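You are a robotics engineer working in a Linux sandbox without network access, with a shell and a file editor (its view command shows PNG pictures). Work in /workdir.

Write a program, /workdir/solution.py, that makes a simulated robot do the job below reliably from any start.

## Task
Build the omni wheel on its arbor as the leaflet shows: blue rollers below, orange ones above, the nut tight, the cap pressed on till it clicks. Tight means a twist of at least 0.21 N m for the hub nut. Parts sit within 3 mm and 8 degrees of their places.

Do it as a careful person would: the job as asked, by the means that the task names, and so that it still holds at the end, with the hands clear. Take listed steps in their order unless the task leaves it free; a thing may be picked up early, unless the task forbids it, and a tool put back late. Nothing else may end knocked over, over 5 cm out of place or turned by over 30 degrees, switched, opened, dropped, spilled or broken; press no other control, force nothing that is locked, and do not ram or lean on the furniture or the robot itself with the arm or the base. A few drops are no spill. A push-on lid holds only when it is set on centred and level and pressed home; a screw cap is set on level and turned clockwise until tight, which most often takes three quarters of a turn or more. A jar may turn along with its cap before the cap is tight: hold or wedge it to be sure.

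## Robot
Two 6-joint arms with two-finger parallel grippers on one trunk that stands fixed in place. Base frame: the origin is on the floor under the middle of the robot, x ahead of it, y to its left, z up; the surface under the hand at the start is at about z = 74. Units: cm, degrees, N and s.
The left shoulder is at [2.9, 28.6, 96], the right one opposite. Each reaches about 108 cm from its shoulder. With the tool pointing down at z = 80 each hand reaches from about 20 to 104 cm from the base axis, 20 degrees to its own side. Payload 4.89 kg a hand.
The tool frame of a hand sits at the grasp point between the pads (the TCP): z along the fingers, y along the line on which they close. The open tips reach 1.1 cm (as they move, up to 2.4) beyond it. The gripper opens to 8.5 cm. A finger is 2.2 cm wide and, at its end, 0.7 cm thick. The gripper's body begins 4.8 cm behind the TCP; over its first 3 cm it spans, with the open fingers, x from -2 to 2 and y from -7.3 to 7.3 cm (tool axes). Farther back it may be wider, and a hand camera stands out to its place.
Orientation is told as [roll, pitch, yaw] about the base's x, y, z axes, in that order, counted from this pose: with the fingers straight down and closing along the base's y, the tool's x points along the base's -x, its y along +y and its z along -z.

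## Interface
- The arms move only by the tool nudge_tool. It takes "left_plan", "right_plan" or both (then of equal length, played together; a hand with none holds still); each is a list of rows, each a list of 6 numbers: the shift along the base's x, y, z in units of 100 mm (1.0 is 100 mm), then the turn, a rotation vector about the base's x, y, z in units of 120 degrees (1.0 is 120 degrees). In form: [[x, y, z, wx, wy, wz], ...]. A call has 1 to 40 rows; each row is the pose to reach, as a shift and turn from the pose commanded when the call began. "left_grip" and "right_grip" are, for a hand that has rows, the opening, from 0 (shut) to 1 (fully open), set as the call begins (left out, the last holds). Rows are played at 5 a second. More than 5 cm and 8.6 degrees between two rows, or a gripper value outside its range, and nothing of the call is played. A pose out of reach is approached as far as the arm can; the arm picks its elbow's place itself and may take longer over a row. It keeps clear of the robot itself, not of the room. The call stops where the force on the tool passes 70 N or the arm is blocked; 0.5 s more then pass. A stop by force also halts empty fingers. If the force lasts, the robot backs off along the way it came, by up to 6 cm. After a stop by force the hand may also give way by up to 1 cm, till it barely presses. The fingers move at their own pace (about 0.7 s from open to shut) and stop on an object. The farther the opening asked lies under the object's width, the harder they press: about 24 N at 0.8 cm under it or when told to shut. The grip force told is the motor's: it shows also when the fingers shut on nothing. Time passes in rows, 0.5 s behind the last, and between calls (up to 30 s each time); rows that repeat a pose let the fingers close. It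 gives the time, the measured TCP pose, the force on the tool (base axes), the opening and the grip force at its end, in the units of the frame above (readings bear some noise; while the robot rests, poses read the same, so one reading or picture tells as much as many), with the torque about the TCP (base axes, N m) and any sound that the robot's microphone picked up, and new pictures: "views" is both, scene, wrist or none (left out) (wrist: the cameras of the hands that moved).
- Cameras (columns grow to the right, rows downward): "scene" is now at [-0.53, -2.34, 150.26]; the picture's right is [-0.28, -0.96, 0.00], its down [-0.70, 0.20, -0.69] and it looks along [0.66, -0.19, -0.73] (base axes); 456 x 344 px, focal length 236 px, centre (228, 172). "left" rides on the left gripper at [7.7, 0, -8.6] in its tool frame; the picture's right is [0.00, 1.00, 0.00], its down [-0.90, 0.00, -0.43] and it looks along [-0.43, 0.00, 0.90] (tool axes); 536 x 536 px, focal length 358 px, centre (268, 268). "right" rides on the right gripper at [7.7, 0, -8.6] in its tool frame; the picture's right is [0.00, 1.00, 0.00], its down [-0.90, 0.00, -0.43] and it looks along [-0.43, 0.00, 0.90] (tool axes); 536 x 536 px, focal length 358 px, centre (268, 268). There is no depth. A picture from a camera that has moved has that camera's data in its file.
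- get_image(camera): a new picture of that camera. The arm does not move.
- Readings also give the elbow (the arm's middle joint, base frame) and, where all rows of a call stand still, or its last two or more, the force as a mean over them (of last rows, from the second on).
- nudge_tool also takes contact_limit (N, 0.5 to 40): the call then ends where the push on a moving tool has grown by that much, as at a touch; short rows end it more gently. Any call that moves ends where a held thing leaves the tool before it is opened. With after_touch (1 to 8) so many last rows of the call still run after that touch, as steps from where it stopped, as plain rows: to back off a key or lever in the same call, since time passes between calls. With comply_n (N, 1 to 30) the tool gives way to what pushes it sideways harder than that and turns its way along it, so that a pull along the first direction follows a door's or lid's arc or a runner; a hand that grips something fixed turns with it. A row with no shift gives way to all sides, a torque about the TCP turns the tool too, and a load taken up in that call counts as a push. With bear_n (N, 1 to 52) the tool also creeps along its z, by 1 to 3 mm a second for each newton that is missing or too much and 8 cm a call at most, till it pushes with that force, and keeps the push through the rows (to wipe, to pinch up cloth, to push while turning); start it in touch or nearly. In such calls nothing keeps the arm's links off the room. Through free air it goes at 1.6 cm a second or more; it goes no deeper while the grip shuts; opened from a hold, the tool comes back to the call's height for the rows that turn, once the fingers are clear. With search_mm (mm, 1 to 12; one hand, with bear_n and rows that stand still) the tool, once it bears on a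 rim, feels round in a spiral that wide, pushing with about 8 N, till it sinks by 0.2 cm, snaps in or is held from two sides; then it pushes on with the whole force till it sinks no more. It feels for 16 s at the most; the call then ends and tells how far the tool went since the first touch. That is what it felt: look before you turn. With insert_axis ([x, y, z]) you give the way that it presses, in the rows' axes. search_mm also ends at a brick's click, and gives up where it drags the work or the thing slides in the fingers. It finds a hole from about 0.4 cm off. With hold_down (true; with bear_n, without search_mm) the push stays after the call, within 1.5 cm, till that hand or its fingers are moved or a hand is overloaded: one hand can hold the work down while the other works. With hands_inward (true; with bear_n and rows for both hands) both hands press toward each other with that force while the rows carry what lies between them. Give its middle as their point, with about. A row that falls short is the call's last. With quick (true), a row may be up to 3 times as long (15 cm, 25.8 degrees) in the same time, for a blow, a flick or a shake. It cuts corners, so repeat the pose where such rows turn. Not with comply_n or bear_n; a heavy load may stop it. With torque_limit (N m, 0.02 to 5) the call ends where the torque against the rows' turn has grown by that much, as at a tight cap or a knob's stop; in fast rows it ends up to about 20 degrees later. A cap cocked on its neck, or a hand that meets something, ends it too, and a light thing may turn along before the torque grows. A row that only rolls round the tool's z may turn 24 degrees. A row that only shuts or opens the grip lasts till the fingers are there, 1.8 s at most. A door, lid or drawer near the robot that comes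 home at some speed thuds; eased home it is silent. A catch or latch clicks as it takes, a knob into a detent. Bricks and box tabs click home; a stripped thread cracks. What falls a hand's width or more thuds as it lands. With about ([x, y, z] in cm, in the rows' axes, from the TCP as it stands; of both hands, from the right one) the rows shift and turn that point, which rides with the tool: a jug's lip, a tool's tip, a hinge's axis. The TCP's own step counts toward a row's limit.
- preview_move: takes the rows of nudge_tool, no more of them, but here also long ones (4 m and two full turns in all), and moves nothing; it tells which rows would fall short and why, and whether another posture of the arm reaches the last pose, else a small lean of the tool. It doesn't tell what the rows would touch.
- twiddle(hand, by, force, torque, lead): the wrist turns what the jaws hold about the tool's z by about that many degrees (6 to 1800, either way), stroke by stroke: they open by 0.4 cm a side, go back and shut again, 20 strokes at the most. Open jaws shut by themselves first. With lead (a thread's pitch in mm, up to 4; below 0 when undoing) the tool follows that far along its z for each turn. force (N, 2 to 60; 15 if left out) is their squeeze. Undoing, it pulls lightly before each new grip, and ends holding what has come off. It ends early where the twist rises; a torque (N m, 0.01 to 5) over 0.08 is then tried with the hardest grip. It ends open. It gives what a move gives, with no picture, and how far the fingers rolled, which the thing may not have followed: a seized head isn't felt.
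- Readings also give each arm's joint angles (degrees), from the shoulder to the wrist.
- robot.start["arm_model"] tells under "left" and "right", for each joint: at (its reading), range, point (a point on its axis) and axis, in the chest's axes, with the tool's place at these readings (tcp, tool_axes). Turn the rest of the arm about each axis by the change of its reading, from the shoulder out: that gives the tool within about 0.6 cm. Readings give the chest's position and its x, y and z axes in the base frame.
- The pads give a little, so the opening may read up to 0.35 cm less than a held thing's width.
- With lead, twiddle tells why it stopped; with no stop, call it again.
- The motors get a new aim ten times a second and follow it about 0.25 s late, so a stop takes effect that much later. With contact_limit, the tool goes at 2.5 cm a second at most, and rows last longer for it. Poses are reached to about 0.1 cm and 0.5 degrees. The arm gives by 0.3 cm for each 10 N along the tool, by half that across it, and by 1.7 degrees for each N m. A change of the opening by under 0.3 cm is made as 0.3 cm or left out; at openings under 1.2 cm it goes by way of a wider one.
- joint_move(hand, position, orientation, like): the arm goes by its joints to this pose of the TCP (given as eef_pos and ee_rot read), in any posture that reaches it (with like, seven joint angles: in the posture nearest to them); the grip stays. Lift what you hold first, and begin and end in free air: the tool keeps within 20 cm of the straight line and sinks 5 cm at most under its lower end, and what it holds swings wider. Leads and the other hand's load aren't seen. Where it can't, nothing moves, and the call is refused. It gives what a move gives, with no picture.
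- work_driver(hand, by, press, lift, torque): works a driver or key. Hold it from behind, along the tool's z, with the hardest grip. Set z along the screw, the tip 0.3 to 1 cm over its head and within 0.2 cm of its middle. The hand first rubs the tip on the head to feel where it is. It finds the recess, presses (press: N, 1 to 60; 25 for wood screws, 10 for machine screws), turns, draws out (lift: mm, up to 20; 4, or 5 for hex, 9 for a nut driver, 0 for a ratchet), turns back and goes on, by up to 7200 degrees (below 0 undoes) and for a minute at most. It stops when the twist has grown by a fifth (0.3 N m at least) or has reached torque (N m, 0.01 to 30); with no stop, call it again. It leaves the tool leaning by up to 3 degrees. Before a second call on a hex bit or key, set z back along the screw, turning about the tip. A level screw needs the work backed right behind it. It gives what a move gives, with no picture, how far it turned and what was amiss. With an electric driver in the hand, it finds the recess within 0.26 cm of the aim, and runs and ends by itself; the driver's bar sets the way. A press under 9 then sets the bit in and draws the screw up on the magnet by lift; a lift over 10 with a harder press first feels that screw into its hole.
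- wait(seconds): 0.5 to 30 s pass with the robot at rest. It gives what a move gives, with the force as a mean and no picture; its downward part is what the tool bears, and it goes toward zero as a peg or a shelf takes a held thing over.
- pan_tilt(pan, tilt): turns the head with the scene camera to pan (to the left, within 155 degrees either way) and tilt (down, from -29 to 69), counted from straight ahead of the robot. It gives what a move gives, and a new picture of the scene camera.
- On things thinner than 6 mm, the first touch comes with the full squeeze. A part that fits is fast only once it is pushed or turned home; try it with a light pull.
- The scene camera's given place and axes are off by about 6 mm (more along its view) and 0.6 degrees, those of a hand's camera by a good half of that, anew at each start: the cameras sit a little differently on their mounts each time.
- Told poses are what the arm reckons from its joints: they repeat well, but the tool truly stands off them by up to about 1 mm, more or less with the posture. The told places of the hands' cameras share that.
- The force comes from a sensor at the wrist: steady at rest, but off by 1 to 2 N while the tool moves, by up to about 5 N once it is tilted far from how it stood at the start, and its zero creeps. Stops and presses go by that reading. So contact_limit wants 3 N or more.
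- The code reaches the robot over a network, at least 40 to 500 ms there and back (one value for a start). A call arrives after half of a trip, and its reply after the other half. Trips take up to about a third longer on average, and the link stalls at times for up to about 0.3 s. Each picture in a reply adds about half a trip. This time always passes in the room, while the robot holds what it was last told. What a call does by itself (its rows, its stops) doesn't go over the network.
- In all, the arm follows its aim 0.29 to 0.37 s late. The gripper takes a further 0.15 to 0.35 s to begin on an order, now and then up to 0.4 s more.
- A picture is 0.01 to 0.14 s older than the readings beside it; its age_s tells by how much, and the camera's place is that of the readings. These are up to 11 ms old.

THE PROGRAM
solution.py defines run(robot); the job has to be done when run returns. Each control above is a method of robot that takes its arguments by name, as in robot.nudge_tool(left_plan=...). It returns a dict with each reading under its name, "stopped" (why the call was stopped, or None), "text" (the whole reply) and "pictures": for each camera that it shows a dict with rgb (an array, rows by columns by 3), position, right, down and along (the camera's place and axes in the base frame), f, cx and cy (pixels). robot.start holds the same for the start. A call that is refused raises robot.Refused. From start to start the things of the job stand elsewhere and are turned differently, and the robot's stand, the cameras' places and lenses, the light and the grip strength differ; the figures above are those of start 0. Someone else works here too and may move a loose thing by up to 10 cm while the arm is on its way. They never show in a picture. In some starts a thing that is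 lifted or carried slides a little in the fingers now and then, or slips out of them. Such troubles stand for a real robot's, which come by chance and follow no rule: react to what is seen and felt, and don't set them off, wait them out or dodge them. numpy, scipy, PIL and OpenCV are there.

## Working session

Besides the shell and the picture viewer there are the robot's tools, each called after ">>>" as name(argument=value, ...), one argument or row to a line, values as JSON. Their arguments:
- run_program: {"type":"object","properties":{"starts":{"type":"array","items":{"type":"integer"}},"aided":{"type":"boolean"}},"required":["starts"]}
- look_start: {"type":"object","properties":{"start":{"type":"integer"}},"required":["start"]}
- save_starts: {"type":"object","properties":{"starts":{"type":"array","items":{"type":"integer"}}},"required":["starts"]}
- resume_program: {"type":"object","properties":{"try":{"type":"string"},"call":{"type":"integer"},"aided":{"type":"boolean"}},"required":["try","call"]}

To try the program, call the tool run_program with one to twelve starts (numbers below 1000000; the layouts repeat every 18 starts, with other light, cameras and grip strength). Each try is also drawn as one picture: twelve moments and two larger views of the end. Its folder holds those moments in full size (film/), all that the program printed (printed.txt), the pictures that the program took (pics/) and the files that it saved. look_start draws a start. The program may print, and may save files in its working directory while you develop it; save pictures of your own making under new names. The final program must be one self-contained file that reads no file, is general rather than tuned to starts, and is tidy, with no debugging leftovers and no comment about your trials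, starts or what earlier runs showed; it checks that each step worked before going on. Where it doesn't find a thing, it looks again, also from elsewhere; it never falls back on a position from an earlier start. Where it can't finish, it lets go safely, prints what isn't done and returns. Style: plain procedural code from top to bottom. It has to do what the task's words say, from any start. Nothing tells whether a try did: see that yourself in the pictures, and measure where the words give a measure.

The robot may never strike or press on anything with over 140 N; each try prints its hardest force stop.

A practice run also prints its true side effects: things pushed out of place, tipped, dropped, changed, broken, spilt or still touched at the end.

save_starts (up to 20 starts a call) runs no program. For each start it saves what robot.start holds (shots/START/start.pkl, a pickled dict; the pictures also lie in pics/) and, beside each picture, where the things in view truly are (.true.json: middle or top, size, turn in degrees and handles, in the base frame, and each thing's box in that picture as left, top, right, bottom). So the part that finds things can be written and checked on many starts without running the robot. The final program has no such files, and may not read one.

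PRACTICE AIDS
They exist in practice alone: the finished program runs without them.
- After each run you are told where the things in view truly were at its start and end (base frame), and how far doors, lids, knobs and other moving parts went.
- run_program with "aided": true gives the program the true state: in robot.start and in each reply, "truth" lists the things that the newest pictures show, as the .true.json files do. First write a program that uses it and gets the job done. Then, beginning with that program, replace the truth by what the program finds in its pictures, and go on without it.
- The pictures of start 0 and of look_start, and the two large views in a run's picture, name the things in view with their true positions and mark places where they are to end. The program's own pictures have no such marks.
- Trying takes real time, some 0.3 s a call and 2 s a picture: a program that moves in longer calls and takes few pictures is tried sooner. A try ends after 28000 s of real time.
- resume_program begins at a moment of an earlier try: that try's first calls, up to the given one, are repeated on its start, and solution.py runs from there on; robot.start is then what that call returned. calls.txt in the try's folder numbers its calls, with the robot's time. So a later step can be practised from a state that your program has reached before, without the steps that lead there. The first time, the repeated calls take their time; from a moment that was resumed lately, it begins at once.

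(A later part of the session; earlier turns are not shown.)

```bash
cd /workdir; sed -n 1,420p solution.py
```

```text
"""Builds the omni wheel on its arbor with the right hand, guided by that hand's camera and by touch.

The parts are found by fitting their shapes to the pictures. They go on in the leaflet's order: blue rollers, middle
carrier, orange rollers, cover, washer, nut, cap. Each is looked at closely before it is grasped, lowered into place
by touch and checked there; one that was moved, slid or fell is looked for again.

Lengths are in cm, angles in degrees, forces in N. A "pose" is a dict with a place p and axes R in the base frame,
and a "thing" is a pose with a kind.
"""
import re
from itertools import product
from types import SimpleNamespace

import cv2
import numpy as np
from scipy.spatial import cKDTree
from scipy.spatial.transform import Rotation

state = SimpleNamespace()    # all that is known about the robot and the bench; see begin()


# ---------------------------------------------------------------- geometry

UP = np.array([0.0, 0.0, 1.0])
LEVEL = np.zeros(3)


def turned(vector):
    """Rotation matrix of a rotation vector in degrees."""
    return Rotation.from_rotvec(np.asarray(vector, float), degrees=True).as_matrix()


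def heading(angle):
    return np.array([np.cos(np.radians(angle)), np.sin(np.radians(angle)), 0.0])


def bearing(vector):
    return np.degrees(np.arctan2(vector[1], vector[0]))


def wrapped(angle, period=360):
    """The equivalent angle that is nearest to zero."""
    return (angle + period / 2) % period - period / 2


def spun(points, angle):
    return np.asarray(points, float) @ turned(angle * UP)[:2, :2].T


def ring(radius, corners=40, start=0.0):
    return np.array([radius * heading(start + 360 * k / corners)[:2] for k in range(corners)])


def pentagon(apothem):
    return ring(apothem / np.cos(np.radians(36)), 5, 36)


def block(x, y, half_x, half_y):
    return np.array([[x + a * half_x, y + b * half_y] for a, b in ((-1, -1), (1, -1), (1, 1), (-1, 1))])


def lattice(half_x, half_y, step):
    """Level grid of points about the origin, rows along y and columns along x."""
    x, y = np.meshgrid(*(step * np.arange(-int(half / step), int(half / step) + 1) for half in (half_x, half_y)))
    return np.dstack([x, y, 0 * x])


def upright(kind, place, yaw):
    return {"kind": kind, "p": np.array(place, float), "R": turned(yaw * UP)}


def placed(points, thing):
    """Points given in a thing's own frame, in the base frame."""
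    return thing["p"] + points @ thing["R"].T


def relative(thing, frame):
    return dict(thing, p=(thing["p"] - frame["p"]) @ frame["R"], R=frame["R"].T @ thing["R"])


def absolute(thing, frame):
    return dict(thing, p=placed(thing["p"], frame), R=frame["R"] @ thing["R"])


def apart(thing, other):
    """Level distance between two poses."""
    return np.linalg.norm((thing["p"] - other["p"])[:2])


# ---------------------------------------------------------------- the parts

ROLLERS, DISCS = ("blue", "orange"), ("carrier", "cover")
DECK = 2.1             # height of one carrier, which is also the step between the two rows of rollers
BARREL = 3.0           # length of a roller's barrel
AXLE = 4.2             # length of its axle
SEAT_RADIUS = 4.5      # from the arbor to the axle of a seated roller
SEAT_DEPTH = 0.45      # from a carrier's top down to that axle
CAP = 0.675            # half the cap's height
STUD_TOP = 5.95        # from the lower carrier's top up to the end of the stud


def lobe(slot=0.0):
    """Outline of the lobe between the pockets at 0 and 72 degrees, with axle slots of the given half width."""
    notch = [(SEAT_RADIUS + a * slot, b) for a, b in ((-1, 1.57), (-1, 2.18), (1, 2.18), (1, 1.57))] if slot else []
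    side = np.array([(3.36, 1.57)] + notch)
    rim = [5.33 * heading(a)[:2] for a in np.linspace(17.13, 54.87, 7)]
    return np.vstack([side, rim, spun(side[::-1] * [1, -1], 72)])


def star(start):
    return np.vstack([spun(lobe(), start + 72 * k) for k in range(5)])


def roller_deck(start, floor):
    """Plate, slotted lobes and hub of a carrier whose top is at height 0 and whose first pocket is at start."""
    layers = ((0.0, floor, -0.6), (0.24, None, -0.15), (0.39, None, 0.0))
    lobes = [(spun(np.vstack([lobe(slot), 4.15 * heading(36)[:2]]), start + 72 * k), bottom, top)
             for k in range(5) for slot, bottom, top in layers]
    return [(spun(pentagon(3.36), start), floor, -1.08), (pentagon(1.75), -1.08, 0.0)] + lobes


def height_in(shape, at):
    index = np.clip(np.round((at[..., :2] + shape["half"]) / shape["cell"]), 0, len(shape["heights"]) - 1).astype(int)
    return shape["heights"][index[..., 1], index[..., 0]]


def prism_shape(prisms, rest, colour, bore=None, rounded=(), yaws=(0,)):
    """Height map and edge samples of a stack of prisms (outline, bottom, top); rounded ones have no edges."""
    cell, half = 0.04, max(np.abs(outline).max() for outline, _, _ in prisms) + 0.5
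    heights = np.full((int(2 * half / cell) + 1,) * 2, -99.0, np.float32)
    holes = [] if bore is None else [(bore, None, -99.0)]
    for outline, _, top in sorted([*prisms, *rounded], key=lambda prism: prism[2]) + holes:
        cv2.fillPoly(heights, [np.round((outline + half) / cell * 16).astype(np.int32)], top, shift=4)
    shape, samples = {"heights": heights, "half": half, "cell": cell, "rest": rest, "colour": colour, "yaws": yaws}, []
    for outline, bottom, top in prisms + [(outline[::-1], None, 0.0) for outline, _, _ in holes]:
        for a, b in zip(outline, np.roll(outline, -1, 0)):
            length = np.linalg.norm(b - a)
            along, count = (b - a) / length, max(1, int(length / 0.2))
            for share in (np.arange(count) + 0.5) / count:
                at, out = a + share * (b - a), np.array([along[1], -along[0]])
                beside = height_in(shape, at + 0.1 * out)
                if beside < top - 0.1 and height_in(shape, at - 0.1 * out) < top + 0.1:
                    samples.append([*at, top, *along, 0, 0])
                if bottom is not None and beside < bottom + 0.1:
                    samples.append([*at, bottom, *along, 0, 1])
    samples, faces = np.array(samples), lattice(half, half, 0.35).reshape(-1, 3)
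    faces[:, 2] = height_in(shape, faces)
    faces, points, low = faces[faces[:, 2] > -99], samples[:, :3], samples[:, 6] > 0
    return dict(shape, points=points, tangents=samples[:, 3:6], low=low, faces=faces, cloud=np.vstack([faces, points]))


def round_shape(profile, rest, colour):
    """A convex solid about its z axis with the profile (z, radius)."""
    hull, faces = (np.vstack([np.c_[ring(radius * share, corners), np.full(corners, z)] for z, radius in profile])
                   for share, corners in ((1, 72), (0.7, 8)))
    return {"hull": hull, "faces": faces, "cloud": hull[::3], "rest": rest, "colour": colour, "yaws": (0,)}


def roller_shape(colour):
    """A barrel on its axle, which lies along x."""
    barrel = round_shape([(z, 1.0 - 0.2 * (z / 1.5) ** 2) for z in np.linspace(-1.5, 1.5, 21)], 1.0, colour)
    cloud = np.vstack([barrel["cloud"][:, ::-1], lattice(2.15, 0.15, 0.15).reshape(-1, 3) + 0.15 * UP])
    hull, faces = barrel["hull"][:, ::-1], barrel["faces"][:, ::-1]
    return dict(barrel, hull=hull, faces=faces, cloud=cloud, yaws=range(0, 180, 12))


BORE = pentagon(1.01)
POST = [(pentagon(0.97), 0.0, 2.9), (ring(0.45, 12), 2.9, STUD_TOP)]
FORKS = [(block(x, y, 0.45, 0.7), 0.5, 1.85) for x in (-2.1, 2.1) for y in 4.4 * np.arange(-2, 3)]
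FIFTH = range(0, 72, 4)
SHAPES = {  # rest is the height of a thing's origin over what it lies on
    "arbor": prism_shape(roller_deck(0, -1.48), 4.05, "pale", rounded=POST, yaws=FIFTH),
    "carrier": prism_shape([(star(0), -DECK, -1.45)] + roller_deck(36, -1.45), DECK, "dark", BORE, yaws=FIFTH),
    "cover": prism_shape([(star(36), -1.55, -0.9), (pentagon(1.75), -0.9, 0.0)], 1.55, "pale", BORE, yaws=FIFTH),
    "blue": roller_shape("blue"),
    "orange": roller_shape("orange"),
    "washer": prism_shape([(ring(1.7, 48), -0.3, 0.0)], 0.3, "pale", ring(0.52, 24)),
    "nut": prism_shape([(ring(1.48, 48), -1.0, 0.0)], 1.0, "brass", ring(0.5, 24)),
    "cap": round_shape([(-CAP, 0.9), (CAP - 0.25, 0.9), (CAP - 0.08, 0.82), (CAP, 0.66)], CAP, "red"),
    "rack": prism_shape([(block(0, 0, 2.8, 11.0), 0.0, 0.5)] + FORKS, 0.0, "wood", yaws=range(0, 180, 5)),
    "stand": prism_shape([(block(0, 0, 2.2, 2.2), 0.0, 0.4)], 0.0, "wood", rounded=[(ring(0.45, 12), 0.4, 1.7)]),
    "foot": prism_shape([(block(0, 0, 4.5, 6.0), 0.0, 0.6)], 0.0, "pale"),
}


# ---------------------------------------------------------------- seeing

MOUNT_PLACE = np.array([7.7, 0.0, -8.65])    # the hand's camera in the tool frame, before it is calibrated
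MOUNT_AXES = np.array([[0.0, -0.9031, -0.4295], [1.0, 0.0, 0.0], [0.0, -0.4295, 0.9031]])
COLOURS = {  # ranges of hue, saturation and value
    "blue": [((200, 240), (0.45, 1), (0.09, 1))],
    "orange": [((13, 31), (0.68, 1), (0.09, 1))],
    "red": [((-15, 13), (0.45, 1), (0.09, 1))],
    "brass": [((35, 46), (0.66, 1), (0.09, 1)), ((46, 66), (0.33, 1), (0.09, 1))],
    "wood": [((24, 44), (0.28, 0.66), (0.09, 1))],
    "mat": [((85, 170), (0.15, 0.55), (0.09, 1))],
    "pale": [((0, 360), (0, 0.26), (0.38, 1))],
    "dark": [((0, 360), (0, 0.3), (0, 0.38))],
}
GREYS = ("pale", "dark")
OPPONENTS = np.array([[0.33, 1, 0], [0.33, -1, 0.8], [0.33, 0, -0.8]])    # brightness, red to green, green to blue


def tip_depth(opening):
    """How far the finger tips reach beyond the TCP."""
    return np.sqrt(5.75 ** 2 - (opening / 2 - 0.565) ** 2) - 3.3


def finger_blocks(opening):
    """Convex pieces of the fingers and their links, as corner points in the tool frame."""
    tip, gap = tip_depth(opening), opening / 2
    pad = [(1.1, gap + y, tip - z) for y in (0, 0.75) for z in (0, 3.8)]
    back = [(0.8, gap + y, tip - z) for y in (0.7, 1.4) for z in (0.7, 4)]
    links = [(1.95, gap + 0.1, tip - 3.8), (1.95, gap + 1.5, tip - 3.8), (1.4, gap + 3.1, tip - 4.4),
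             (1.4, 6.4 + 0.11 * opening, -6.8), (1.95, 0.9, -6.8)]
    return [np.array([(face * x, side * y, z) for x, y, z in piece for face in (-1, 1)])
            for piece in (pad, back, links) for side in (-1, 1)]


def make_view(picture, opening):
    """A picture with the pose of the tool that carried the camera."""
    axes = np.array([picture["right"], picture["down"], picture["along"]], float).T @ MOUNT_AXES.T
    axes = Rotation.from_matrix(axes).as_matrix()
    rgb = cv2.GaussianBlur(picture["rgb"].astype(np.float32), (0, 0), 0.7)
    return {"p": np.array(picture["position"], float) - axes @ MOUNT_PLACE, "R": axes, "f": picture["f"],
            "centre": np.array([picture["cx"], picture["cy"]]) - 0.5, "rgb": rgb, "opening": opening,
            "hsv": cv2.cvtColor(np.minimum(rgb / 255, 1), cv2.COLOR_RGB2HSV), "masks": {}}


def eye(view):
    """Place and axes of the camera, with the calibrated error of its mount."""
    return view["p"] + view["R"] @ state.lens_place, view["R"] @ state.lens_axes


def project(view, points):
    place, axes = eye(view)
    local = (points - place) @ axes
    return local[..., :2] / np.maximum(local[..., 2:], 0.1) * view["f"] + view["centre"]


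def sample(image, pixels):
    pixels = pixels.astype(np.float32)
    flat = pixels if pixels.ndim == 3 else pixels[None]
    values = cv2.remap(image, flat[..., 0], flat[..., 1], cv2.INTER_LINEAR)
    return values if pixels.ndim == 3 else values[0]


def mask(view, name):
    """Pixels of a colour, or ("clear") those that neither the hand nor the picture's border spoils."""
    if name not in view["masks"]:
        hue, saturation, value = cv2.split(view["hsv"])
        if name == "clear":
            found = np.zeros(hue.shape, np.uint8)
            found[3:-40, 3:-3] = 1
            for piece in finger_blocks(view["opening"]):
                corners = project(view, placed(piece, view))
                cv2.fillConvexPoly(found, cv2.convexHull(corners.round().astype(np.int32)), 0)
            found = cv2.erode(found, np.ones((7, 7), np.uint8))
        else:
            found = np.any([((hue - h[0]) % 360 <= h[1] - h[0]) & (s[0] <= saturation) & (saturation <= s[1])
                            & (v[0] <= value) & (value <= v[1]) for h, s, v in COLOURS[name]], 0)
        view["masks"][name] = found.astype(np.float32)
    return view["masks"][name]


def hidden(thing, points, place):
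    """Which points the body of a prism-shaped thing hides from a camera at place."""
    shape = SHAPES[thing["kind"]]
    points, place = (points - thing["p"]) @ thing["R"], (place - thing["p"]) @ thing["R"]
    rays = place - points
    rays /= np.linalg.norm(rays, axis=1, keepdims=True)
    steps = points[:, None] + rays[:, None] * np.r_[np.arange(0.2, 3, 0.15), np.arange(3, 11, 0.4)][:, None]
    return (height_in(shape, steps) > steps[..., 2] + 0.03).any(1)


def contour(thing, view):
    """Visible edge points of a thing and their normals in the picture."""
    shape, (place, _) = SHAPES[thing["kind"]], eye(view)
    if "hull" in shape:
        cloud = placed(shape["hull"], thing)
        pixels = project(view, cloud)
        order = cv2.convexHull((pixels - pixels.mean(0)).astype(np.float32), returnPoints=False)[:, 0]
        order = np.r_[order, order[0]]
        path = np.r_[0, np.cumsum(np.linalg.norm(np.diff(pixels[order], axis=0), axis=1))]
        marks = np.linspace(0, path[-1], int(np.clip(path[-1] / 2.5, 20, 120)), endpoint=False)
        points, ahead, behind = (np.stack([np.interp((marks + shift) % path[-1], path, c) for c in cloud[order].T], 1)
                                 for shift in (0, 1, -1))
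        tangents, keep = ahead - behind, True
    else:
        points, tangents = placed(shape["points"], thing), shape["tangents"] @ thing["R"].T
        rays = (place - points) / np.linalg.norm(place - points, axis=1, keepdims=True)
        facing = (np.cross(tangents, thing["R"][:, 2]) * rays).sum(1)
        keep = ~hidden(thing, points, place) & (~shape["low"] | (facing > 0.2))
    keep = keep & (sample(mask(view, "clear"), project(view, points)) > 0.99)
    points, tangents = points[keep], tangents[keep]
    along = project(view, points + 0.01 * tangents) - project(view, points)
    along /= np.linalg.norm(along, axis=1, keepdims=True) + 1e-9
    return points, np.c_[along[:, 1], -along[:, 0]]


def edge_offsets(view, pixels, normals, shape, reach):
    """Distance along each normal to the likeliest edge in the picture; nan where there is none."""
    steps = np.arange(-reach - 1.5, reach + 1.6, 0.5)
    lines = pixels[:, None] + steps[None, :, None] * normals[:, None]
    side = normals[:, None, ::-1] * [1, -1]
    rgb = sum(sample(view["rgb"], lines + k * side) for k in (-1, 0, 1)) / 3
    channels = rgb @ OPPONENTS * [0.4 if "hull" in shape else 1.2, 1, 1]
    slope = np.linalg.norm(channels[:, 4:] - channels[:, :-4], axis=2)
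    before, here, after = slope[:, :-2], slope[:, 1:-1], slope[:, 2:]
    steps, lines = steps[3:-3], lines[:, 3:-3]
    contrast = here / np.sqrt(rgb[:, 3:-3].mean(2) + 20)
    score = ((here >= before) & (here > after) & (contrast > 0.35)) * np.sqrt(contrast) * np.exp(-(steps / reach) ** 2)
    if "hull" in shape:
        inside, outside = (sample(mask(view, shape["colour"]), lines + k * normals[:, None]) for k in (-2.5, 3))
        score *= (inside > 0.5) & (outside < 0.5)
    rows, best = np.arange(len(pixels)), score.argmax(1)
    before, here, after = before[rows, best], here[rows, best], after[rows, best]
    offsets = steps[best] + 0.25 * (after - before) / np.maximum(2 * here - before - after, 1e-6)
    return np.where(score[rows, best] > 0, offsets, np.nan)


def refine(thing, views, spread, reaches=(7, 5, 3, 2, 2), calibrate=False):
    """Fits a thing's pose to the edges in the views, and with calibrate the camera's mount as well.

    spread holds the doubt about the given pose along and about the thing's own axes, and reaches how many pixels off
    an edge is looked for in each round. The result's "support" is the share of the visible edges that the pictures
    bear out, and "seen" their number.
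    """
    thing, frame, shape = dict(thing), thing["R"], SHAPES[thing["kind"]]
    doubt = np.r_[spread[:3], np.radians(spread[3:]), [0.5] * 3, [0.01] * 3, [0.015] * 3 * len(views)] + 1e-5
    doubt[6:12] *= 1 if calibrate else 1e-4
    total = np.zeros(len(doubt))
    for reach in reaches:
        slopes, misses = [np.zeros((0, len(doubt)))], [np.zeros(0)]
        for k, view in enumerate(views):
            view = dict(view, p=view["p"] + total[12 + 3 * k:15 + 3 * k])
            points, normals = contour(thing, view)
            if len(points) == 0:
                continue
            place, axes = eye(view)
            local = (points - place) @ axes
            pull = np.c_[normals, -(normals * local[:, :2]).sum(1) / local[:, 2]] * view["f"] / local[:, 2:] @ axes.T
            slope = np.zeros((len(points), len(doubt)))
            slope[:, :6] = np.c_[pull @ frame, np.cross(points - thing["p"], pull) @ frame]
            slope[:, 6:12] = -np.c_[pull @ view["R"], np.cross(points - place, pull) @ view["R"]]
            slope[:, 12 + 3 * k:15 + 3 * k] = -pull
            slopes.append(slope)
            misses.append(edge_offsets(view, project(view, points), normals, shape, reach))
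        slope, miss = np.vstack(slopes), np.concatenate(misses)
        thing["seen"], found = len(miss), np.isfinite(miss)
        slope, miss, step = slope[found], miss[found], np.zeros(len(doubt))
        for scale in reach * np.array([0.7, 0.4, 0.25, 0.2]):
            weight = 1 / (1 + ((miss - slope @ step) / scale) ** 2) ** 2 / 0.6 ** 2
            step = np.linalg.solve(slope.T * weight @ slope + np.diag(doubt ** -2.0),
                                   slope.T * weight @ miss - total / doubt ** 2)
        total += step
        thing["p"] = thing["p"] + frame @ step[:3]
        thing["R"] = turned(np.degrees(frame @ step[3:6])) @ thing["R"]
        thing["support"] = (np.abs(miss - slope @ step) < 0.9).sum() / max(thing["seen"], 1)
        if calibrate:
            state.lens_place = state.lens_place + step[6:9]
            state.lens_axes = turned(np.degrees(step[9:12])) @ state.lens_axes
            for view in views:
                view["masks"].pop("clear", None)
    return thing


def has_colour(thing, views):
    """Whether the pictures show the thing's own colour where its faces would be."""
    shape = SHAPES[thing["kind"]]
    faces = placed(shape["faces"], thing)
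    clear, right = (np.hstack([sample(mask(view, name), project(view, faces)) for view in views])
                    for name in ("clear", shape["colour"]))
    return clear @ right > 0.55 * clear.sum()


def confirmed(thing, views, support=0.4):
    """Whether a fitted thing is really there."""
    return thing["seen"] > 15 and (thing["support"] > 0.8 or thing["support"] > support and has_colour(thing, views))


def silhouette(view, things):
    covered = np.zeros(view["rgb"].shape[:2], np.uint8)
    for thing in things:
        outline = project(view, placed(SHAPES[thing["kind"]]["cloud"], thing))
        cv2.fillConvexPoly(covered, cv2.convexHull(outline.round().astype(np.int32)), 1)
    return cv2.dilate(covered, np.ones((9, 9), np.uint8))


def without(view, things):
    """The view with the things blanked out."""
    return dict(view, masks={"clear": mask(view, "clear") * (1 - silhouette(view, things))})


# ---------------------------------------------------------------- searching

GRID = 0.2             # step of the search grids


def lay_out(views, grid, colour):
    """The views as seen from above on a level grid: the share of a colour, or else the edges' doubled directions."""
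    total, weight = 0, 0
    for view in views:
        pixels = project(view, grid)
        clear = sample(mask(view, "clear"), pixels)
        if colour not in GREYS:
            seated = silhouette(view, [thing for thing in state.built if thing["kind"] == colour])
            layer = sample(mask(view, colour) * (1 - seated), pixels)
        else:
            flat = np.log(sample(view["rgb"], pixels) + 12)
            slope = cv2.Sobel(flat, -1, 1, 0) + 1j * cv2.Sobel(flat, -1, 0, 1)
            layer = (slope ** 2).sum(2) / ((np.abs(slope) ** 2).sum(2) + 0.5)
        total, weight = total + clear * layer, weight + clear
    field = total / np.maximum(weight, 1)
    return [cv2.GaussianBlur(part.astype(np.float32), (0, 0), 1.0) for part in (field.real, field.imag)]


def stencil(shape, axes):
    """Points and weights that match a thing with the given axes: its upper edges if it is grey, else its footprint."""
    if shape["colour"] in GREYS:
```

```bash
cd /workdir; sed -n 420,860p solution.py
```

```text
    if shape["colour"] in GREYS:
        normals = shape["tangents"][~shape["low"]] @ axes.T @ [1j, -1, 0]
        return shape["points"][~shape["low"]] @ axes.T, normals ** 2 / len(normals)
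    corners = shape.get("hull", shape["cloud"]) @ axes.T
    outline = cv2.convexHull(corners[:, :2].astype(np.float32))
    points = lattice(*np.abs(corners).max(0)[:2] + 1, GRID).reshape(-1, 3) + UP * np.median(corners[:, 2])
    depth = np.array([cv2.pointPolygonTest(outline, tuple(point[:2]), True) for point in points])
    inside, around = depth > 0, (depth < -0.3) & (depth > -0.9)
    return points, inside / inside.sum() - 0.7 * around / around.sum()


def matches(kind, views, area, lifts, leans=(LEVEL,)):
    """Rough poses of the things of a kind in an area (a frame with half sizes), the best match first."""
    shape, fields, poses = SHAPES[kind], {}, []
    by_edges, radius = shape["colour"] in GREYS, np.linalg.norm(shape["cloud"][:, :2], axis=1).max()
    size = int(radius / GRID) + 7
    grid = placed(lattice(*np.add(area["half"], size * GRID), GRID), area) * [1, 1, 0]
    best, which = np.zeros(grid.shape[:2]), np.zeros(grid.shape[:2], int)
    for lean, yaw in product(leans, shape["yaws"]):
        axes, tilt = turned(lean) @ turned(yaw * UP), np.radians(np.linalg.norm(lean))
        points, weights = stencil(shape, axes)
        cells = np.clip(np.round(points[:, :2] / GRID).astype(int) + size, 0, 2 * size)
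        levels = np.round(points[:, 2] / 0.8)
        for lift in lifts:
            height, score = state.floor + lift + shape["rest"] * np.cos(tilt) + radius * np.sin(tilt), -0.01 * lift
            for level in set(levels):
                layer = round((height + points[levels == level, 2].mean()) / GRID)
                if layer not in fields:
                    fields[layer] = lay_out(views, grid + layer * GRID * UP, shape["colour"])
                kernel = np.zeros((2 * size + 1,) * 2, complex)
                np.add.at(kernel, tuple(cells[levels == level].T[::-1]), weights[levels == level])
                pairs = zip(fields[layer], (kernel.real, kernel.imag))
                score += sum(cv2.filter2D(field, -1, part) for field, part in pairs if part.any())
            which[score > best], best = len(poses), np.maximum(best, score)
            poses.append((height, area["R"] @ axes))
    best, which, grid = (array[size:-size, size:-size] for array in (best, which, grid))
    found = []
    while len(found) < 8 and best.max() > (0.1 if by_edges else 0.3):
        at = np.unravel_index(best.argmax(), best.shape)
        height, axes = poses[which[at]]
        found.append({"kind": kind, "p": grid[at] + height * UP, "R": axes, "score": best[at]})
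        best[np.linalg.norm(grid - grid[at], axis=2) < 0.75 * radius + 0.7] = 0
    return [thing for thing in found if has_colour(thing, views)]


# ---------------------------------------------------------------- moving

DOWN = np.diag([-1.0, 1.0, -1.0])    # tool axes with the fingers straight down
REACH = 81.0           # greatest distance from the shoulder to the end of the forearm
SIDE_ROOM = 9.5        # how far that end may go beyond the mat's right edge, toward the wall
MAX_YAW = 130          # how far the hand is turned either way


def attitude(yaw, lean=LEVEL):
    """Tool axes: fingers down, turned by yaw, then leaned by a level rotation vector."""
    return turned(lean) @ turned(yaw * UP) @ DOWN


def lean_and_yaw(axes):
    """The lean and the yaw from which attitude() makes these tool axes."""
    pivot = np.cross(-UP, axes[:, 2])
    lean = pivot / max(np.linalg.norm(pivot), 1e-9) * np.degrees(np.arccos(min(1.0, -axes[2, 2])))
    return lean, bearing(-(turned(-lean) @ axes)[:, 0])


def overreach(pose):
    """By how much a tool pose would take the forearm's end too far out, and too far to the right."""
    wrist = pose["p"] - 24.2 * pose["R"][:, 2] - state.shoulder
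    across = heading(bearing(wrist) - np.degrees(np.arcsin(13.3 / np.linalg.norm(wrist[:2]))) + 90)
    link = np.cross(across, pose["R"][:, 2])
    end = wrist + 10 * link / np.linalg.norm(link) - 13.3 * across
    beside = (state.mat["p"] - state.shoulder - end) @ state.mat["R"][:, 1] - state.mat["half"][1]
    return np.linalg.norm(end) - REACH, beside - SIDE_ROOM


def within_reach(pose, pivot):
    """The pose, leaned about pivot toward the robot and away from the wall as far as the arm needs it."""
    leans = turned(heading(bearing(pivot - state.shoulder) - 90)), turned(-state.mat["R"][:, 0])
    for _ in range(50):
        excess = overreach(pose)
        if max(excess) <= 0:
            break
        lean = leans[np.argmax(excess)]
        pose = {"p": pivot + lean @ (pose["p"] - pivot), "R": lean @ pose["R"]}
    return pose


def shifted(pose, shift):
    return dict(pose, p=pose["p"] + shift)


def turn_between(first, last):
    return Rotation.from_matrix(last["R"] @ first["R"].T).as_rotvec(degrees=True)


def reading(name):
    return np.array(state.reply["right_" + name], float)


def read_pose():
    turn = Rotation.from_euler("xyz", reading("ee_rot"), degrees=True).as_matrix()
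    return {"p": reading("eef_pos"), "R": turn @ DOWN}


def between(first, last, pace):
    """Poses that lead from first to last in even steps, without turning the wrist through its end."""
    first, last = (np.hstack([pose["p"], *lean_and_yaw(pose["R"])]) for pose in (first, last))
    turn = np.linalg.norm((last - first)[3:6]) + abs(last[6] - first[6])
    count = int(max(1, np.ceil(np.linalg.norm((last - first)[:3]) / pace), np.ceil(turn / 8)))
    return [{"p": row[:3], "R": attitude(row[6], row[3:6])} for row in np.linspace(first, last, count + 1)[1:]]


def listen(reply):
    """Notes from the sounds in a reply whether the cap has clicked on or popped off again; gives the reply."""
    for sound in re.findall(r"snap|click|pop", " ".join(re.findall(r"heard:.*", reply["text"]))):
        state.clicked = sound != "pop"
    return reply


def move(*poses, pace=4.0, opening=None, rest=0, **options):
    """Leads the tool through the poses at pace cm a row; tells whether it got there."""
    path = [state.tool]
    for pose in poses:
        path += between(path[-1], pose, pace)
    path = path[1:] + path[-1:] * rest
    if opening is not None:
        options["right_grip"] = opening / 8.5
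    while path:
        start, part, path = state.tool, path[:30], path[30:]
        rows = [[*(pose["p"] - start["p"]) / 10, *turn_between(start, pose) / 120] for pose in part]
        state.reply = listen(state.robot.nudge_tool(right_plan=rows, **options))
        state.tool, line = part[-1], part[-1]["p"] - start["p"]
        if state.reply["stopped"] and "contact_limit" in options:
            state.tool = shifted(start, line * (line @ (reading("eef_pos") - start["p"])) / (line @ line))
            return False
        if state.reply["stopped"] or "out of reach" in state.reply["text"]:
            state.tool = read_pose()
            return False
    return True


def look(*poses, rest=1, **options):
    """Moves, then takes a picture with the hand's camera, whose pose also corrects the reckoned pose."""
    move(*poses, rest=rest, **options)
    view = make_view(listen(state.robot.get_image(camera="right"))["pictures"]["right"], float(reading("opening")))
    drift = np.clip(view["p"] - state.tool["p"], -0.15, 0.15)
    twist = np.clip(turn_between(state.tool, view), -0.4, 0.4)
    state.tool = {"p": view["p"] - 0.75 * drift, "R": turned(-0.75 * twist) @ view["R"]}
    return view


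def viewpoint(target, distance, yaw, lean=LEVEL):
    """Tool pose from which the camera sees target a little off the picture's middle, away from the fingers."""
    axes, aim = attitude(yaw, lean), MOUNT_PLACE + distance * np.array([-0.28, 0.0, 0.96])
    return within_reach({"p": target - axes @ aim, "R": axes}, target)


# ---------------------------------------------------------------- the bench

PARTS = {"blue": 5, "carrier": 1, "orange": 5, "cover": 1, "washer": 1, "nut": 1, "cap": 1}
LIFTS = (0.0, 0.6, 1.2)    # how far over the mat a loose part may rest
LEANS = [tilt * heading(way) for tilt, step in ((12, 60), (23, 36), (34, 30)) for way in range(0, 360, step)]
STEEP_LEANS = [tilt * heading(90) for tilt in (45, 56, 67, 78)]    # of a disc that stands against the wheel


class Unfinished(Exception):
    """The job cannot be carried on."""


def outline_mat(green, grid):
    """Frame and half sizes of the largest green patch, with x across the bench; None unless it is mat-sized."""
    patches = cv2.morphologyEx(np.uint8(green), cv2.MORPH_OPEN, np.ones((3, 3)))
    count, labels, stats, _ = cv2.connectedComponentsWithStats(patches)
    if count < 2:
        return None
    points = grid[labels == 1 + stats[1:, cv2.CC_STAT_AREA].argmax()]
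    middle, _, angle = cv2.minAreaRect(points[:, :2].astype(np.float32))
    mat = upright("mat", [*middle, state.floor], wrapped(angle, 90))
    mat["half"] = np.abs((points - mat["p"]) @ mat["R"]).max(0)[:2]
    return mat if mat["half"].min() > 10 else None


def find_mat():
    """Finds the green mat roughly with the head camera."""
    for pan in (None, -20, 10, -45, 40):
        reply = state.robot.start if pan is None else state.robot.pan_tilt(pan=pan, tilt=46)
        picture, grid = reply["pictures"]["scene"], lattice(50, 80, 0.5) + [75, 0, state.floor]
        local = (grid - picture["position"]) @ np.array([picture["right"], picture["down"], picture["along"]]).T
        pixels = local[..., :2] / np.maximum(local[..., 2:], 1) * picture["f"] + [picture["cx"], picture["cy"]]
        hsv = cv2.cvtColor(sample(picture["rgb"].astype(np.float32), pixels) / 255, cv2.COLOR_RGB2HSV)
        state.mat = outline_mat(mask({"hsv": hsv, "masks": {}}, "mat"), grid)
        if state.mat:
            return
    raise Unfinished("the mat was not found")


def overview(yaw=0):
    """Pictures of the whole mat and the bench around it."""
    x, y = state.mat["half"] * [0.5, 0.72]
    targets = placed(np.array([(-x, -y, 0), (-x, 0, 0), (-x, y, 0), (x, y, 0), (x, 0, 0), (x, -y, 0)]), state.mat)
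    rise = max(0, state.floor + 17 - state.tool["p"][2])
    move(within_reach(shifted(state.tool, rise * UP), state.tool["p"]), opening=8.5)
    return [look(viewpoint(target, 35, yaw)) for target in targets]


def recognise(kind, views, area, lifts=LIFTS, leans=(LEVEL,)):
    """The things of a kind that the views bear out, the best match first."""
    found = []
    for thing in matches(kind, views, area, lifts, leans):
        if not found or thing["score"] > 0.55 * found[0]["score"]:
            thing = refine(thing, views, doubt_about(kind), (9, 6, 4, 3, 2))
            if confirmed(thing, views, 0.4 if SHAPES[kind]["colour"] in GREYS else 0.15):
                found.append(thing)
    return found


def doubt_about(kind):
    """How far off a rough pose may be, along and about the thing's own axes."""
    if kind in ROLLERS:
        return [0.5, 0.5, 0.5, 0, 6, 10]
    return [0.5, 0.5, 0.5, 2, 2, 5 if len(SHAPES[kind]["yaws"]) > 1 else 0]


def trace_mat(views):
    """Corrects the mat's outline by the hand camera's views."""
    grid = placed(lattice(*state.mat["half"] + 10, GRID), state.mat)
    state.mat = outline_mat(lay_out(views, grid, "mat")[0] > 0.5, grid) or state.mat


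def calibrate_on(wheel):
    """Looks at the lower carrier from all round and fits its pose together with the camera's mount."""
    sides = [(0, 15), (0, -20), (-65, 0), (-125, -20), (-90, 18), (65, 0), (125, -20), (90, 18)]
    views = [look(viewpoint(wheel["p"], 23, yaw, pitch * heading(yaw - 90))) for yaw, pitch in sides]
    state.lens_place, state.lens_axes = MOUNT_PLACE, MOUNT_AXES
    wheel = refine(wheel, views[:2], [0.7, 0.7, 0.7, 0, 0, 4], (14, 10, 7, 5))
    for limit, reaches in ((65, (20, 14, 10, 7, 5, 3, 2)), (90, (10, 7, 5, 3, 2)), (125, (10, 7, 5, 3, 2, 2))):
        chosen = [view for view, (yaw, _) in zip(views, sides) if abs(yaw) <= limit]
        wheel = refine(wheel, chosen, [1, 1, 1, 0, 0, 4], reaches, calibrate=True)
    return wheel


def find_wheel():
    """Finds the lower carrier on its arbor; gives the pictures of the bench."""
    for yaw in (0, 30, -30):
        views = overview(yaw)
        trace_mat(views)
        for wheel in matches("arbor", views, state.mat, [0.0])[:2]:
            state.wheel = calibrate_on(wheel)
            if state.wheel["support"] > 0.55:
                state.floor = state.mat["p"][2] = state.wheel["p"][2] - SHAPES["arbor"]["rest"]
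                trace_mat(views)
                return views
    raise Unfinished("the lower carrier was not found on its arbor")


def doubtful(thing):
    """Whether a part has been looked for at that place more than once in vain."""
    return sum(apart(thing, old) < 1 and old["kind"] == thing["kind"] for old in state.missed) > 1


def take_stock(views, margin):
    """Notes where the loose parts lie: on the mat or up to margin beside it, else on the wheel or leaning."""
    bench = dict(shifted(state.mat, -state.mat["R"][:, 0]), half=state.mat["half"] + [3.5, margin])
    on_wheel, heights = dict(state.wheel, half=(6, 6)), np.arange(2.5, 10, 0.7)
    state.loose = []
    for kind, count in PARTS.items():
        missing = count - sum(thing["kind"] == kind for thing in state.built)
        found = [thing for thing in recognise(kind, views, bench) if apart(thing, state.wheel) > 5] if missing else []
        if sum(not doubtful(thing) for thing in found) < missing:
            found += recognise(kind, views, on_wheel, heights)
            if SHAPES[kind]["colour"] in GREYS:
                found += recognise(kind, views, bench, [0.0], LEANS)
                found += recognise(kind, views, on_wheel, heights[:8], LEANS)
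                for way in range(0, 360, 18) if kind in DISCS else []:
                    beside = dict(upright(kind, state.wheel["p"] + 7 * heading(way), way), half=(2, 2.4))
                    found += recognise(kind, views, beside, [0.0], STEEP_LEANS)
                found.sort(key=lambda thing: -thing["support"])
        found.sort(key=doubtful)
        state.loose += found[:missing]


def survey():
    """Finds the wheel, the loose parts, and the fixtures that the fingers have to keep clear of."""
    find_mat()
    views = find_wheel()
    take_stock(views, 7)
    under = [("foot", state.wheel)] + [("stand", thing) for thing in state.loose
                                       if thing["kind"] == "washer" and thing["p"][2] > state.floor + 1]
    yaw = bearing(state.mat["R"][:, 0])
    state.fixtures = [upright(kind, [*thing["p"][:2], state.floor], yaw) for kind, thing in under]
    state.fixtures += recognise("rack", views, state.mat, [0.0])[:2]


def search_for(kind):
    """Looks over the bench anew, from several sides if need be, until a loose part of a kind is known."""
    for yaw in (0, 110, -110):
        if not any(thing["kind"] == kind for thing in state.loose):
            take_stock(overview(yaw), 14)
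    if not any(thing["kind"] == kind for thing in state.loose):
        raise Unfinished(f"no loose part of the kind '{kind}' was found")


# ---------------------------------------------------------------- keeping clear

def others(things, *but):
    return [thing for thing in things if all(thing is not other for other in but)]


def obstacles(near, *but):
    """Points on all that is known to stand about, and on a fence that keeps the hand off what is round the mat."""
    things = [state.wheel, *state.fixtures, *state.built, *others(state.loose, *but)]
    along, height = lattice(45, 15, 0.8).reshape(-1, 3).T[:2] + [[0], [15]]
    back = max(state.mat["half"][0] + 0.5, relative(near, state.mat)["p"][0] + 3) + 0.45 * height
    sides = [np.c_[along / 2, np.full(len(along), side * (state.mat["half"][1] + 13.5)), height] for side in (-1, 1)]
    fence = placed(np.vstack([np.c_[back, along, height], *sides]), state.mat)
    return np.vstack([fence] + [placed(SHAPES[thing["kind"]]["cloud"], thing) for thing in things])


def hand_boxes(least, most):
    """The hand, with its jaws anywhere between two openings, and its load, as boxes that run back without end.

    A box is its range along the tool's x, its range to either side along y, and its front along z.
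    """
    tip = tip_depth(least)
    boxes = [(-1.1, 1.1, least / 2, most / 2 + 0.75, tip), (-0.8, 0.8, least / 2, most / 2 + 1.4, tip - 0.7),
             (-2, 2, least / 2, most / 2 + 3.1, tip - 3.8), (-2, 2, 0, 7.3, -4.8), (-6, 10.5, 0, 4.5, -7.5)]
    if state.held:
        x, y, z = placed(SHAPES[state.held["kind"]]["cloud"], state.held).T
        boxes.append((x.min(), x.max(), 0, np.abs(y).max(), z.max()))
    return np.array(boxes)


def clearance(pose, boxes, points):
    """Least distance between the hand's boxes and the points."""
    x, y, z = ((points - pose["p"]) @ pose["R"]).T
    x0, x1, y0, y1, front = boxes.T[..., None]
    gaps = (x - np.clip(x, x0, x1)) ** 2 + (np.abs(y) - np.clip(np.abs(y), y0, y1)) ** 2 + np.maximum(z - front, 0) ** 2
    return np.sqrt(gaps.min(initial=99))


def in_sight(thing, pose, points):
    """Whether none of the points stands between a thing and the camera of a tool pose."""
    line, offsets = placed(MOUNT_PLACE, pose) - thing["p"], points - thing["p"]
    along = offsets @ line / np.linalg.norm(line)
    return not np.any((along > 1.5) & ((offsets ** 2).sum(1) - along ** 2 < 0.6 ** 2))


def lowest(pose, boxes):
    """Height of the lowest corner of the hand's boxes."""
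    corners = [(x, side * y, front) for x0, x1, _, y, front in boxes for x in (x0, x1) for side in (-1, 1)]
    return placed(np.array(corners), pose)[:, 2].min()


def raised(pose, height):
    pose = shifted(pose, UP * max(0.0, height - pose["p"][2]))
    return within_reach(pose, pose["p"])


def way_to(goal):
    """Poses that lead up, across at the lowest clear height, and down to goal."""
    boxes, points = hand_boxes(1.0, 5.0 if state.held else 8.5), obstacles(goal)
    for height in state.floor + np.arange(5.5, 21):
        first, last = raised(state.tool, height), raised(goal, height)
        path = [within_reach(pose, pose["p"]) for pose in [first] + between(first, last, 2.0)]
        if all(lowest(pose, boxes) > state.floor + 2 and
               clearance(pose, boxes, points[np.linalg.norm(points - pose["p"], axis=1) < 20]) > 1.3 for pose in path):
            break
    return [first] + path[:-1:2] + [last, last, goal]


def backed(pose, distance):
    """The tool pose drawn back along the fingers."""
    return shifted(pose, -distance * pose["R"][:, 2])


# ---------------------------------------------------------------- picking up and laying down

GRIPS = {  # width between the jaws, and how far the finger tips go beyond the thing's origin
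    "blue": (2.0, 0.5), "orange": (2.0, 0.5), "carrier": (3.91, 0.66), "cover": (3.91, 0.66),
    "washer": (3.4, 0.42), "nut": (2.96, 0.8), "cap": (1.8, 0.35),
}
LEVELS = ((0, 0), (0.16, 0.2))    # how much higher up a grip may be taken, and at what cost
BARREL_LEVELS = ((0, 0), (0.15, 0.08), (0.3, 0.25))
FACE_LEVELS = ((1.0, 0), (1.15, 0.15))    # on a barrel's end faces, over the forks of a rack
HIGHEST = 0.75         # a grip that is planned higher up than this is lowered by touch
PITCHES = (0, -10, 10, -19, 19, -27, 27, -35, 35)
TILTS = [(0, pitch, 0.15 * bool(pitch) + 0.006 * abs(pitch)) for pitch in PITCHES]    # the tool's roll, pitch and cost
BARREL_TILTS = [(roll, pitch, cost + 0.005 * abs(roll)) for roll in (0, -8, 8, -15, 15) for _, pitch, cost in TILTS]
MAX_LEAN = 38          # how far the hand is leaned from the vertical
CLOSING_IN = (16, 11, 7, 4, 2, 2)    # how far, in pixels, edges are looked for from one round of a fit to the next


def hold(cost, yaw, shift, width, tilts=TILTS, levels=LEVELS[:1]):
    """One way to take a thing: the tool's yaw from the thing's, its shift in its own axes, and what may be varied."""
    return SimpleNamespace(cost=cost, yaw=yaw, shift=shift, width=width, tilts=tilts, levels=levels)


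def holds_on_roller(width):
    """Across the barrel, by the axle's ends, or by the barrel's end faces."""
    for x, yaw in product(0.35 * np.arange(-4, 5), (0, 180)):
        yield hold(0.15 * bool(x) + 0.15 * x * x, yaw, (x, 0, 0), width, BARREL_TILTS, BARREL_LEVELS)
    for x, yaw in product(0.4 * np.arange(-2, 3), (-90, 90)):
        yield hold(0.2 + 0.25 * x * x, yaw, (x, 0, 0), AXLE)
    for yaw in (-90, 90):
        yield hold(0.3, yaw, (0, 0, 0), BARREL, TILTS[:5], FACE_LEVELS)


def holds_on_disc(kind, width):
    """By the five-sided hub or, for a disc that stands steeply, by the hub from aslant or by the plate's rim."""
    first_lobe, plate = 36 * (kind == "carrier"), SHAPES[kind]["rest"] - 0.325
    for way, side in product(range(0, 360, 72), (-1, 1)):
        yield hold(0, way + 90 * side, (0, 0.205 * side, 0), width, TILTS, LEVELS)
        for pitch in (-45, 45, -55, 55, -65, 65):
            shift = (np.copysign(0.5, pitch), 0.205 * side, 0)
            yield hold(0.15, way + 90 * side, shift, width, [(0, pitch, 0.006 * abs(pitch))], [(0.25, 0)])
        for _, pitch, cost in TILTS:
            shift = (0, plate * side, -4.6) @ turned([0, pitch, 0])
            yield hold(0.1, first_lobe + way - 90 * side, shift, 0.85, [(90 * side, pitch, cost)])


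def holds_on(thing):
    """The ways in which the jaws can take a thing."""
    width, slant = GRIPS[thing["kind"]][0], np.degrees(np.arccos(min(1.0, thing["R"][2, 2])))
    if thing["kind"] in ROLLERS:
        return holds_on_roller(width)
    if thing["kind"] in DISCS:
        return holds_on_disc(thing["kind"], width)
    if slant > 45:    # a toppled part is taken from as near its top as the hand can lean
        tilts = [(0, side * (slant - lean), 0.5 - 0.017 * lean) for lean in (0, 12, 19, 26, 33) for side in (-1, 1)]
        return [hold(0, yaw, (x, 0, 0), width, tilts) for yaw in range(0, 360, 10) for x in (0, -0.45, 0.45)]
    return [hold(0, yaw, (0, 0, 0), width, TILTS, LEVELS) for yaw in range(0, 360, 15)]


def grips_on(thing):
    """The tool poses, with width, opening and cost, in which the arm can take a thing."""
    for way in holds_on(thing):
        for roll, pitch, price in way.tilts:
            axes = thing["R"] @ attitude(way.yaw) @ turned([roll, 0, 0]) @ turned([0, pitch, 0])
            depth = tip_depth(way.width) - GRIPS[thing["kind"]][1]
            grip = backed({"p": thing["p"] + axes @ way.shift, "R": axes, "width": way.width}, depth)
            wrist = abs(bearing(-axes[:, 0]))
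```

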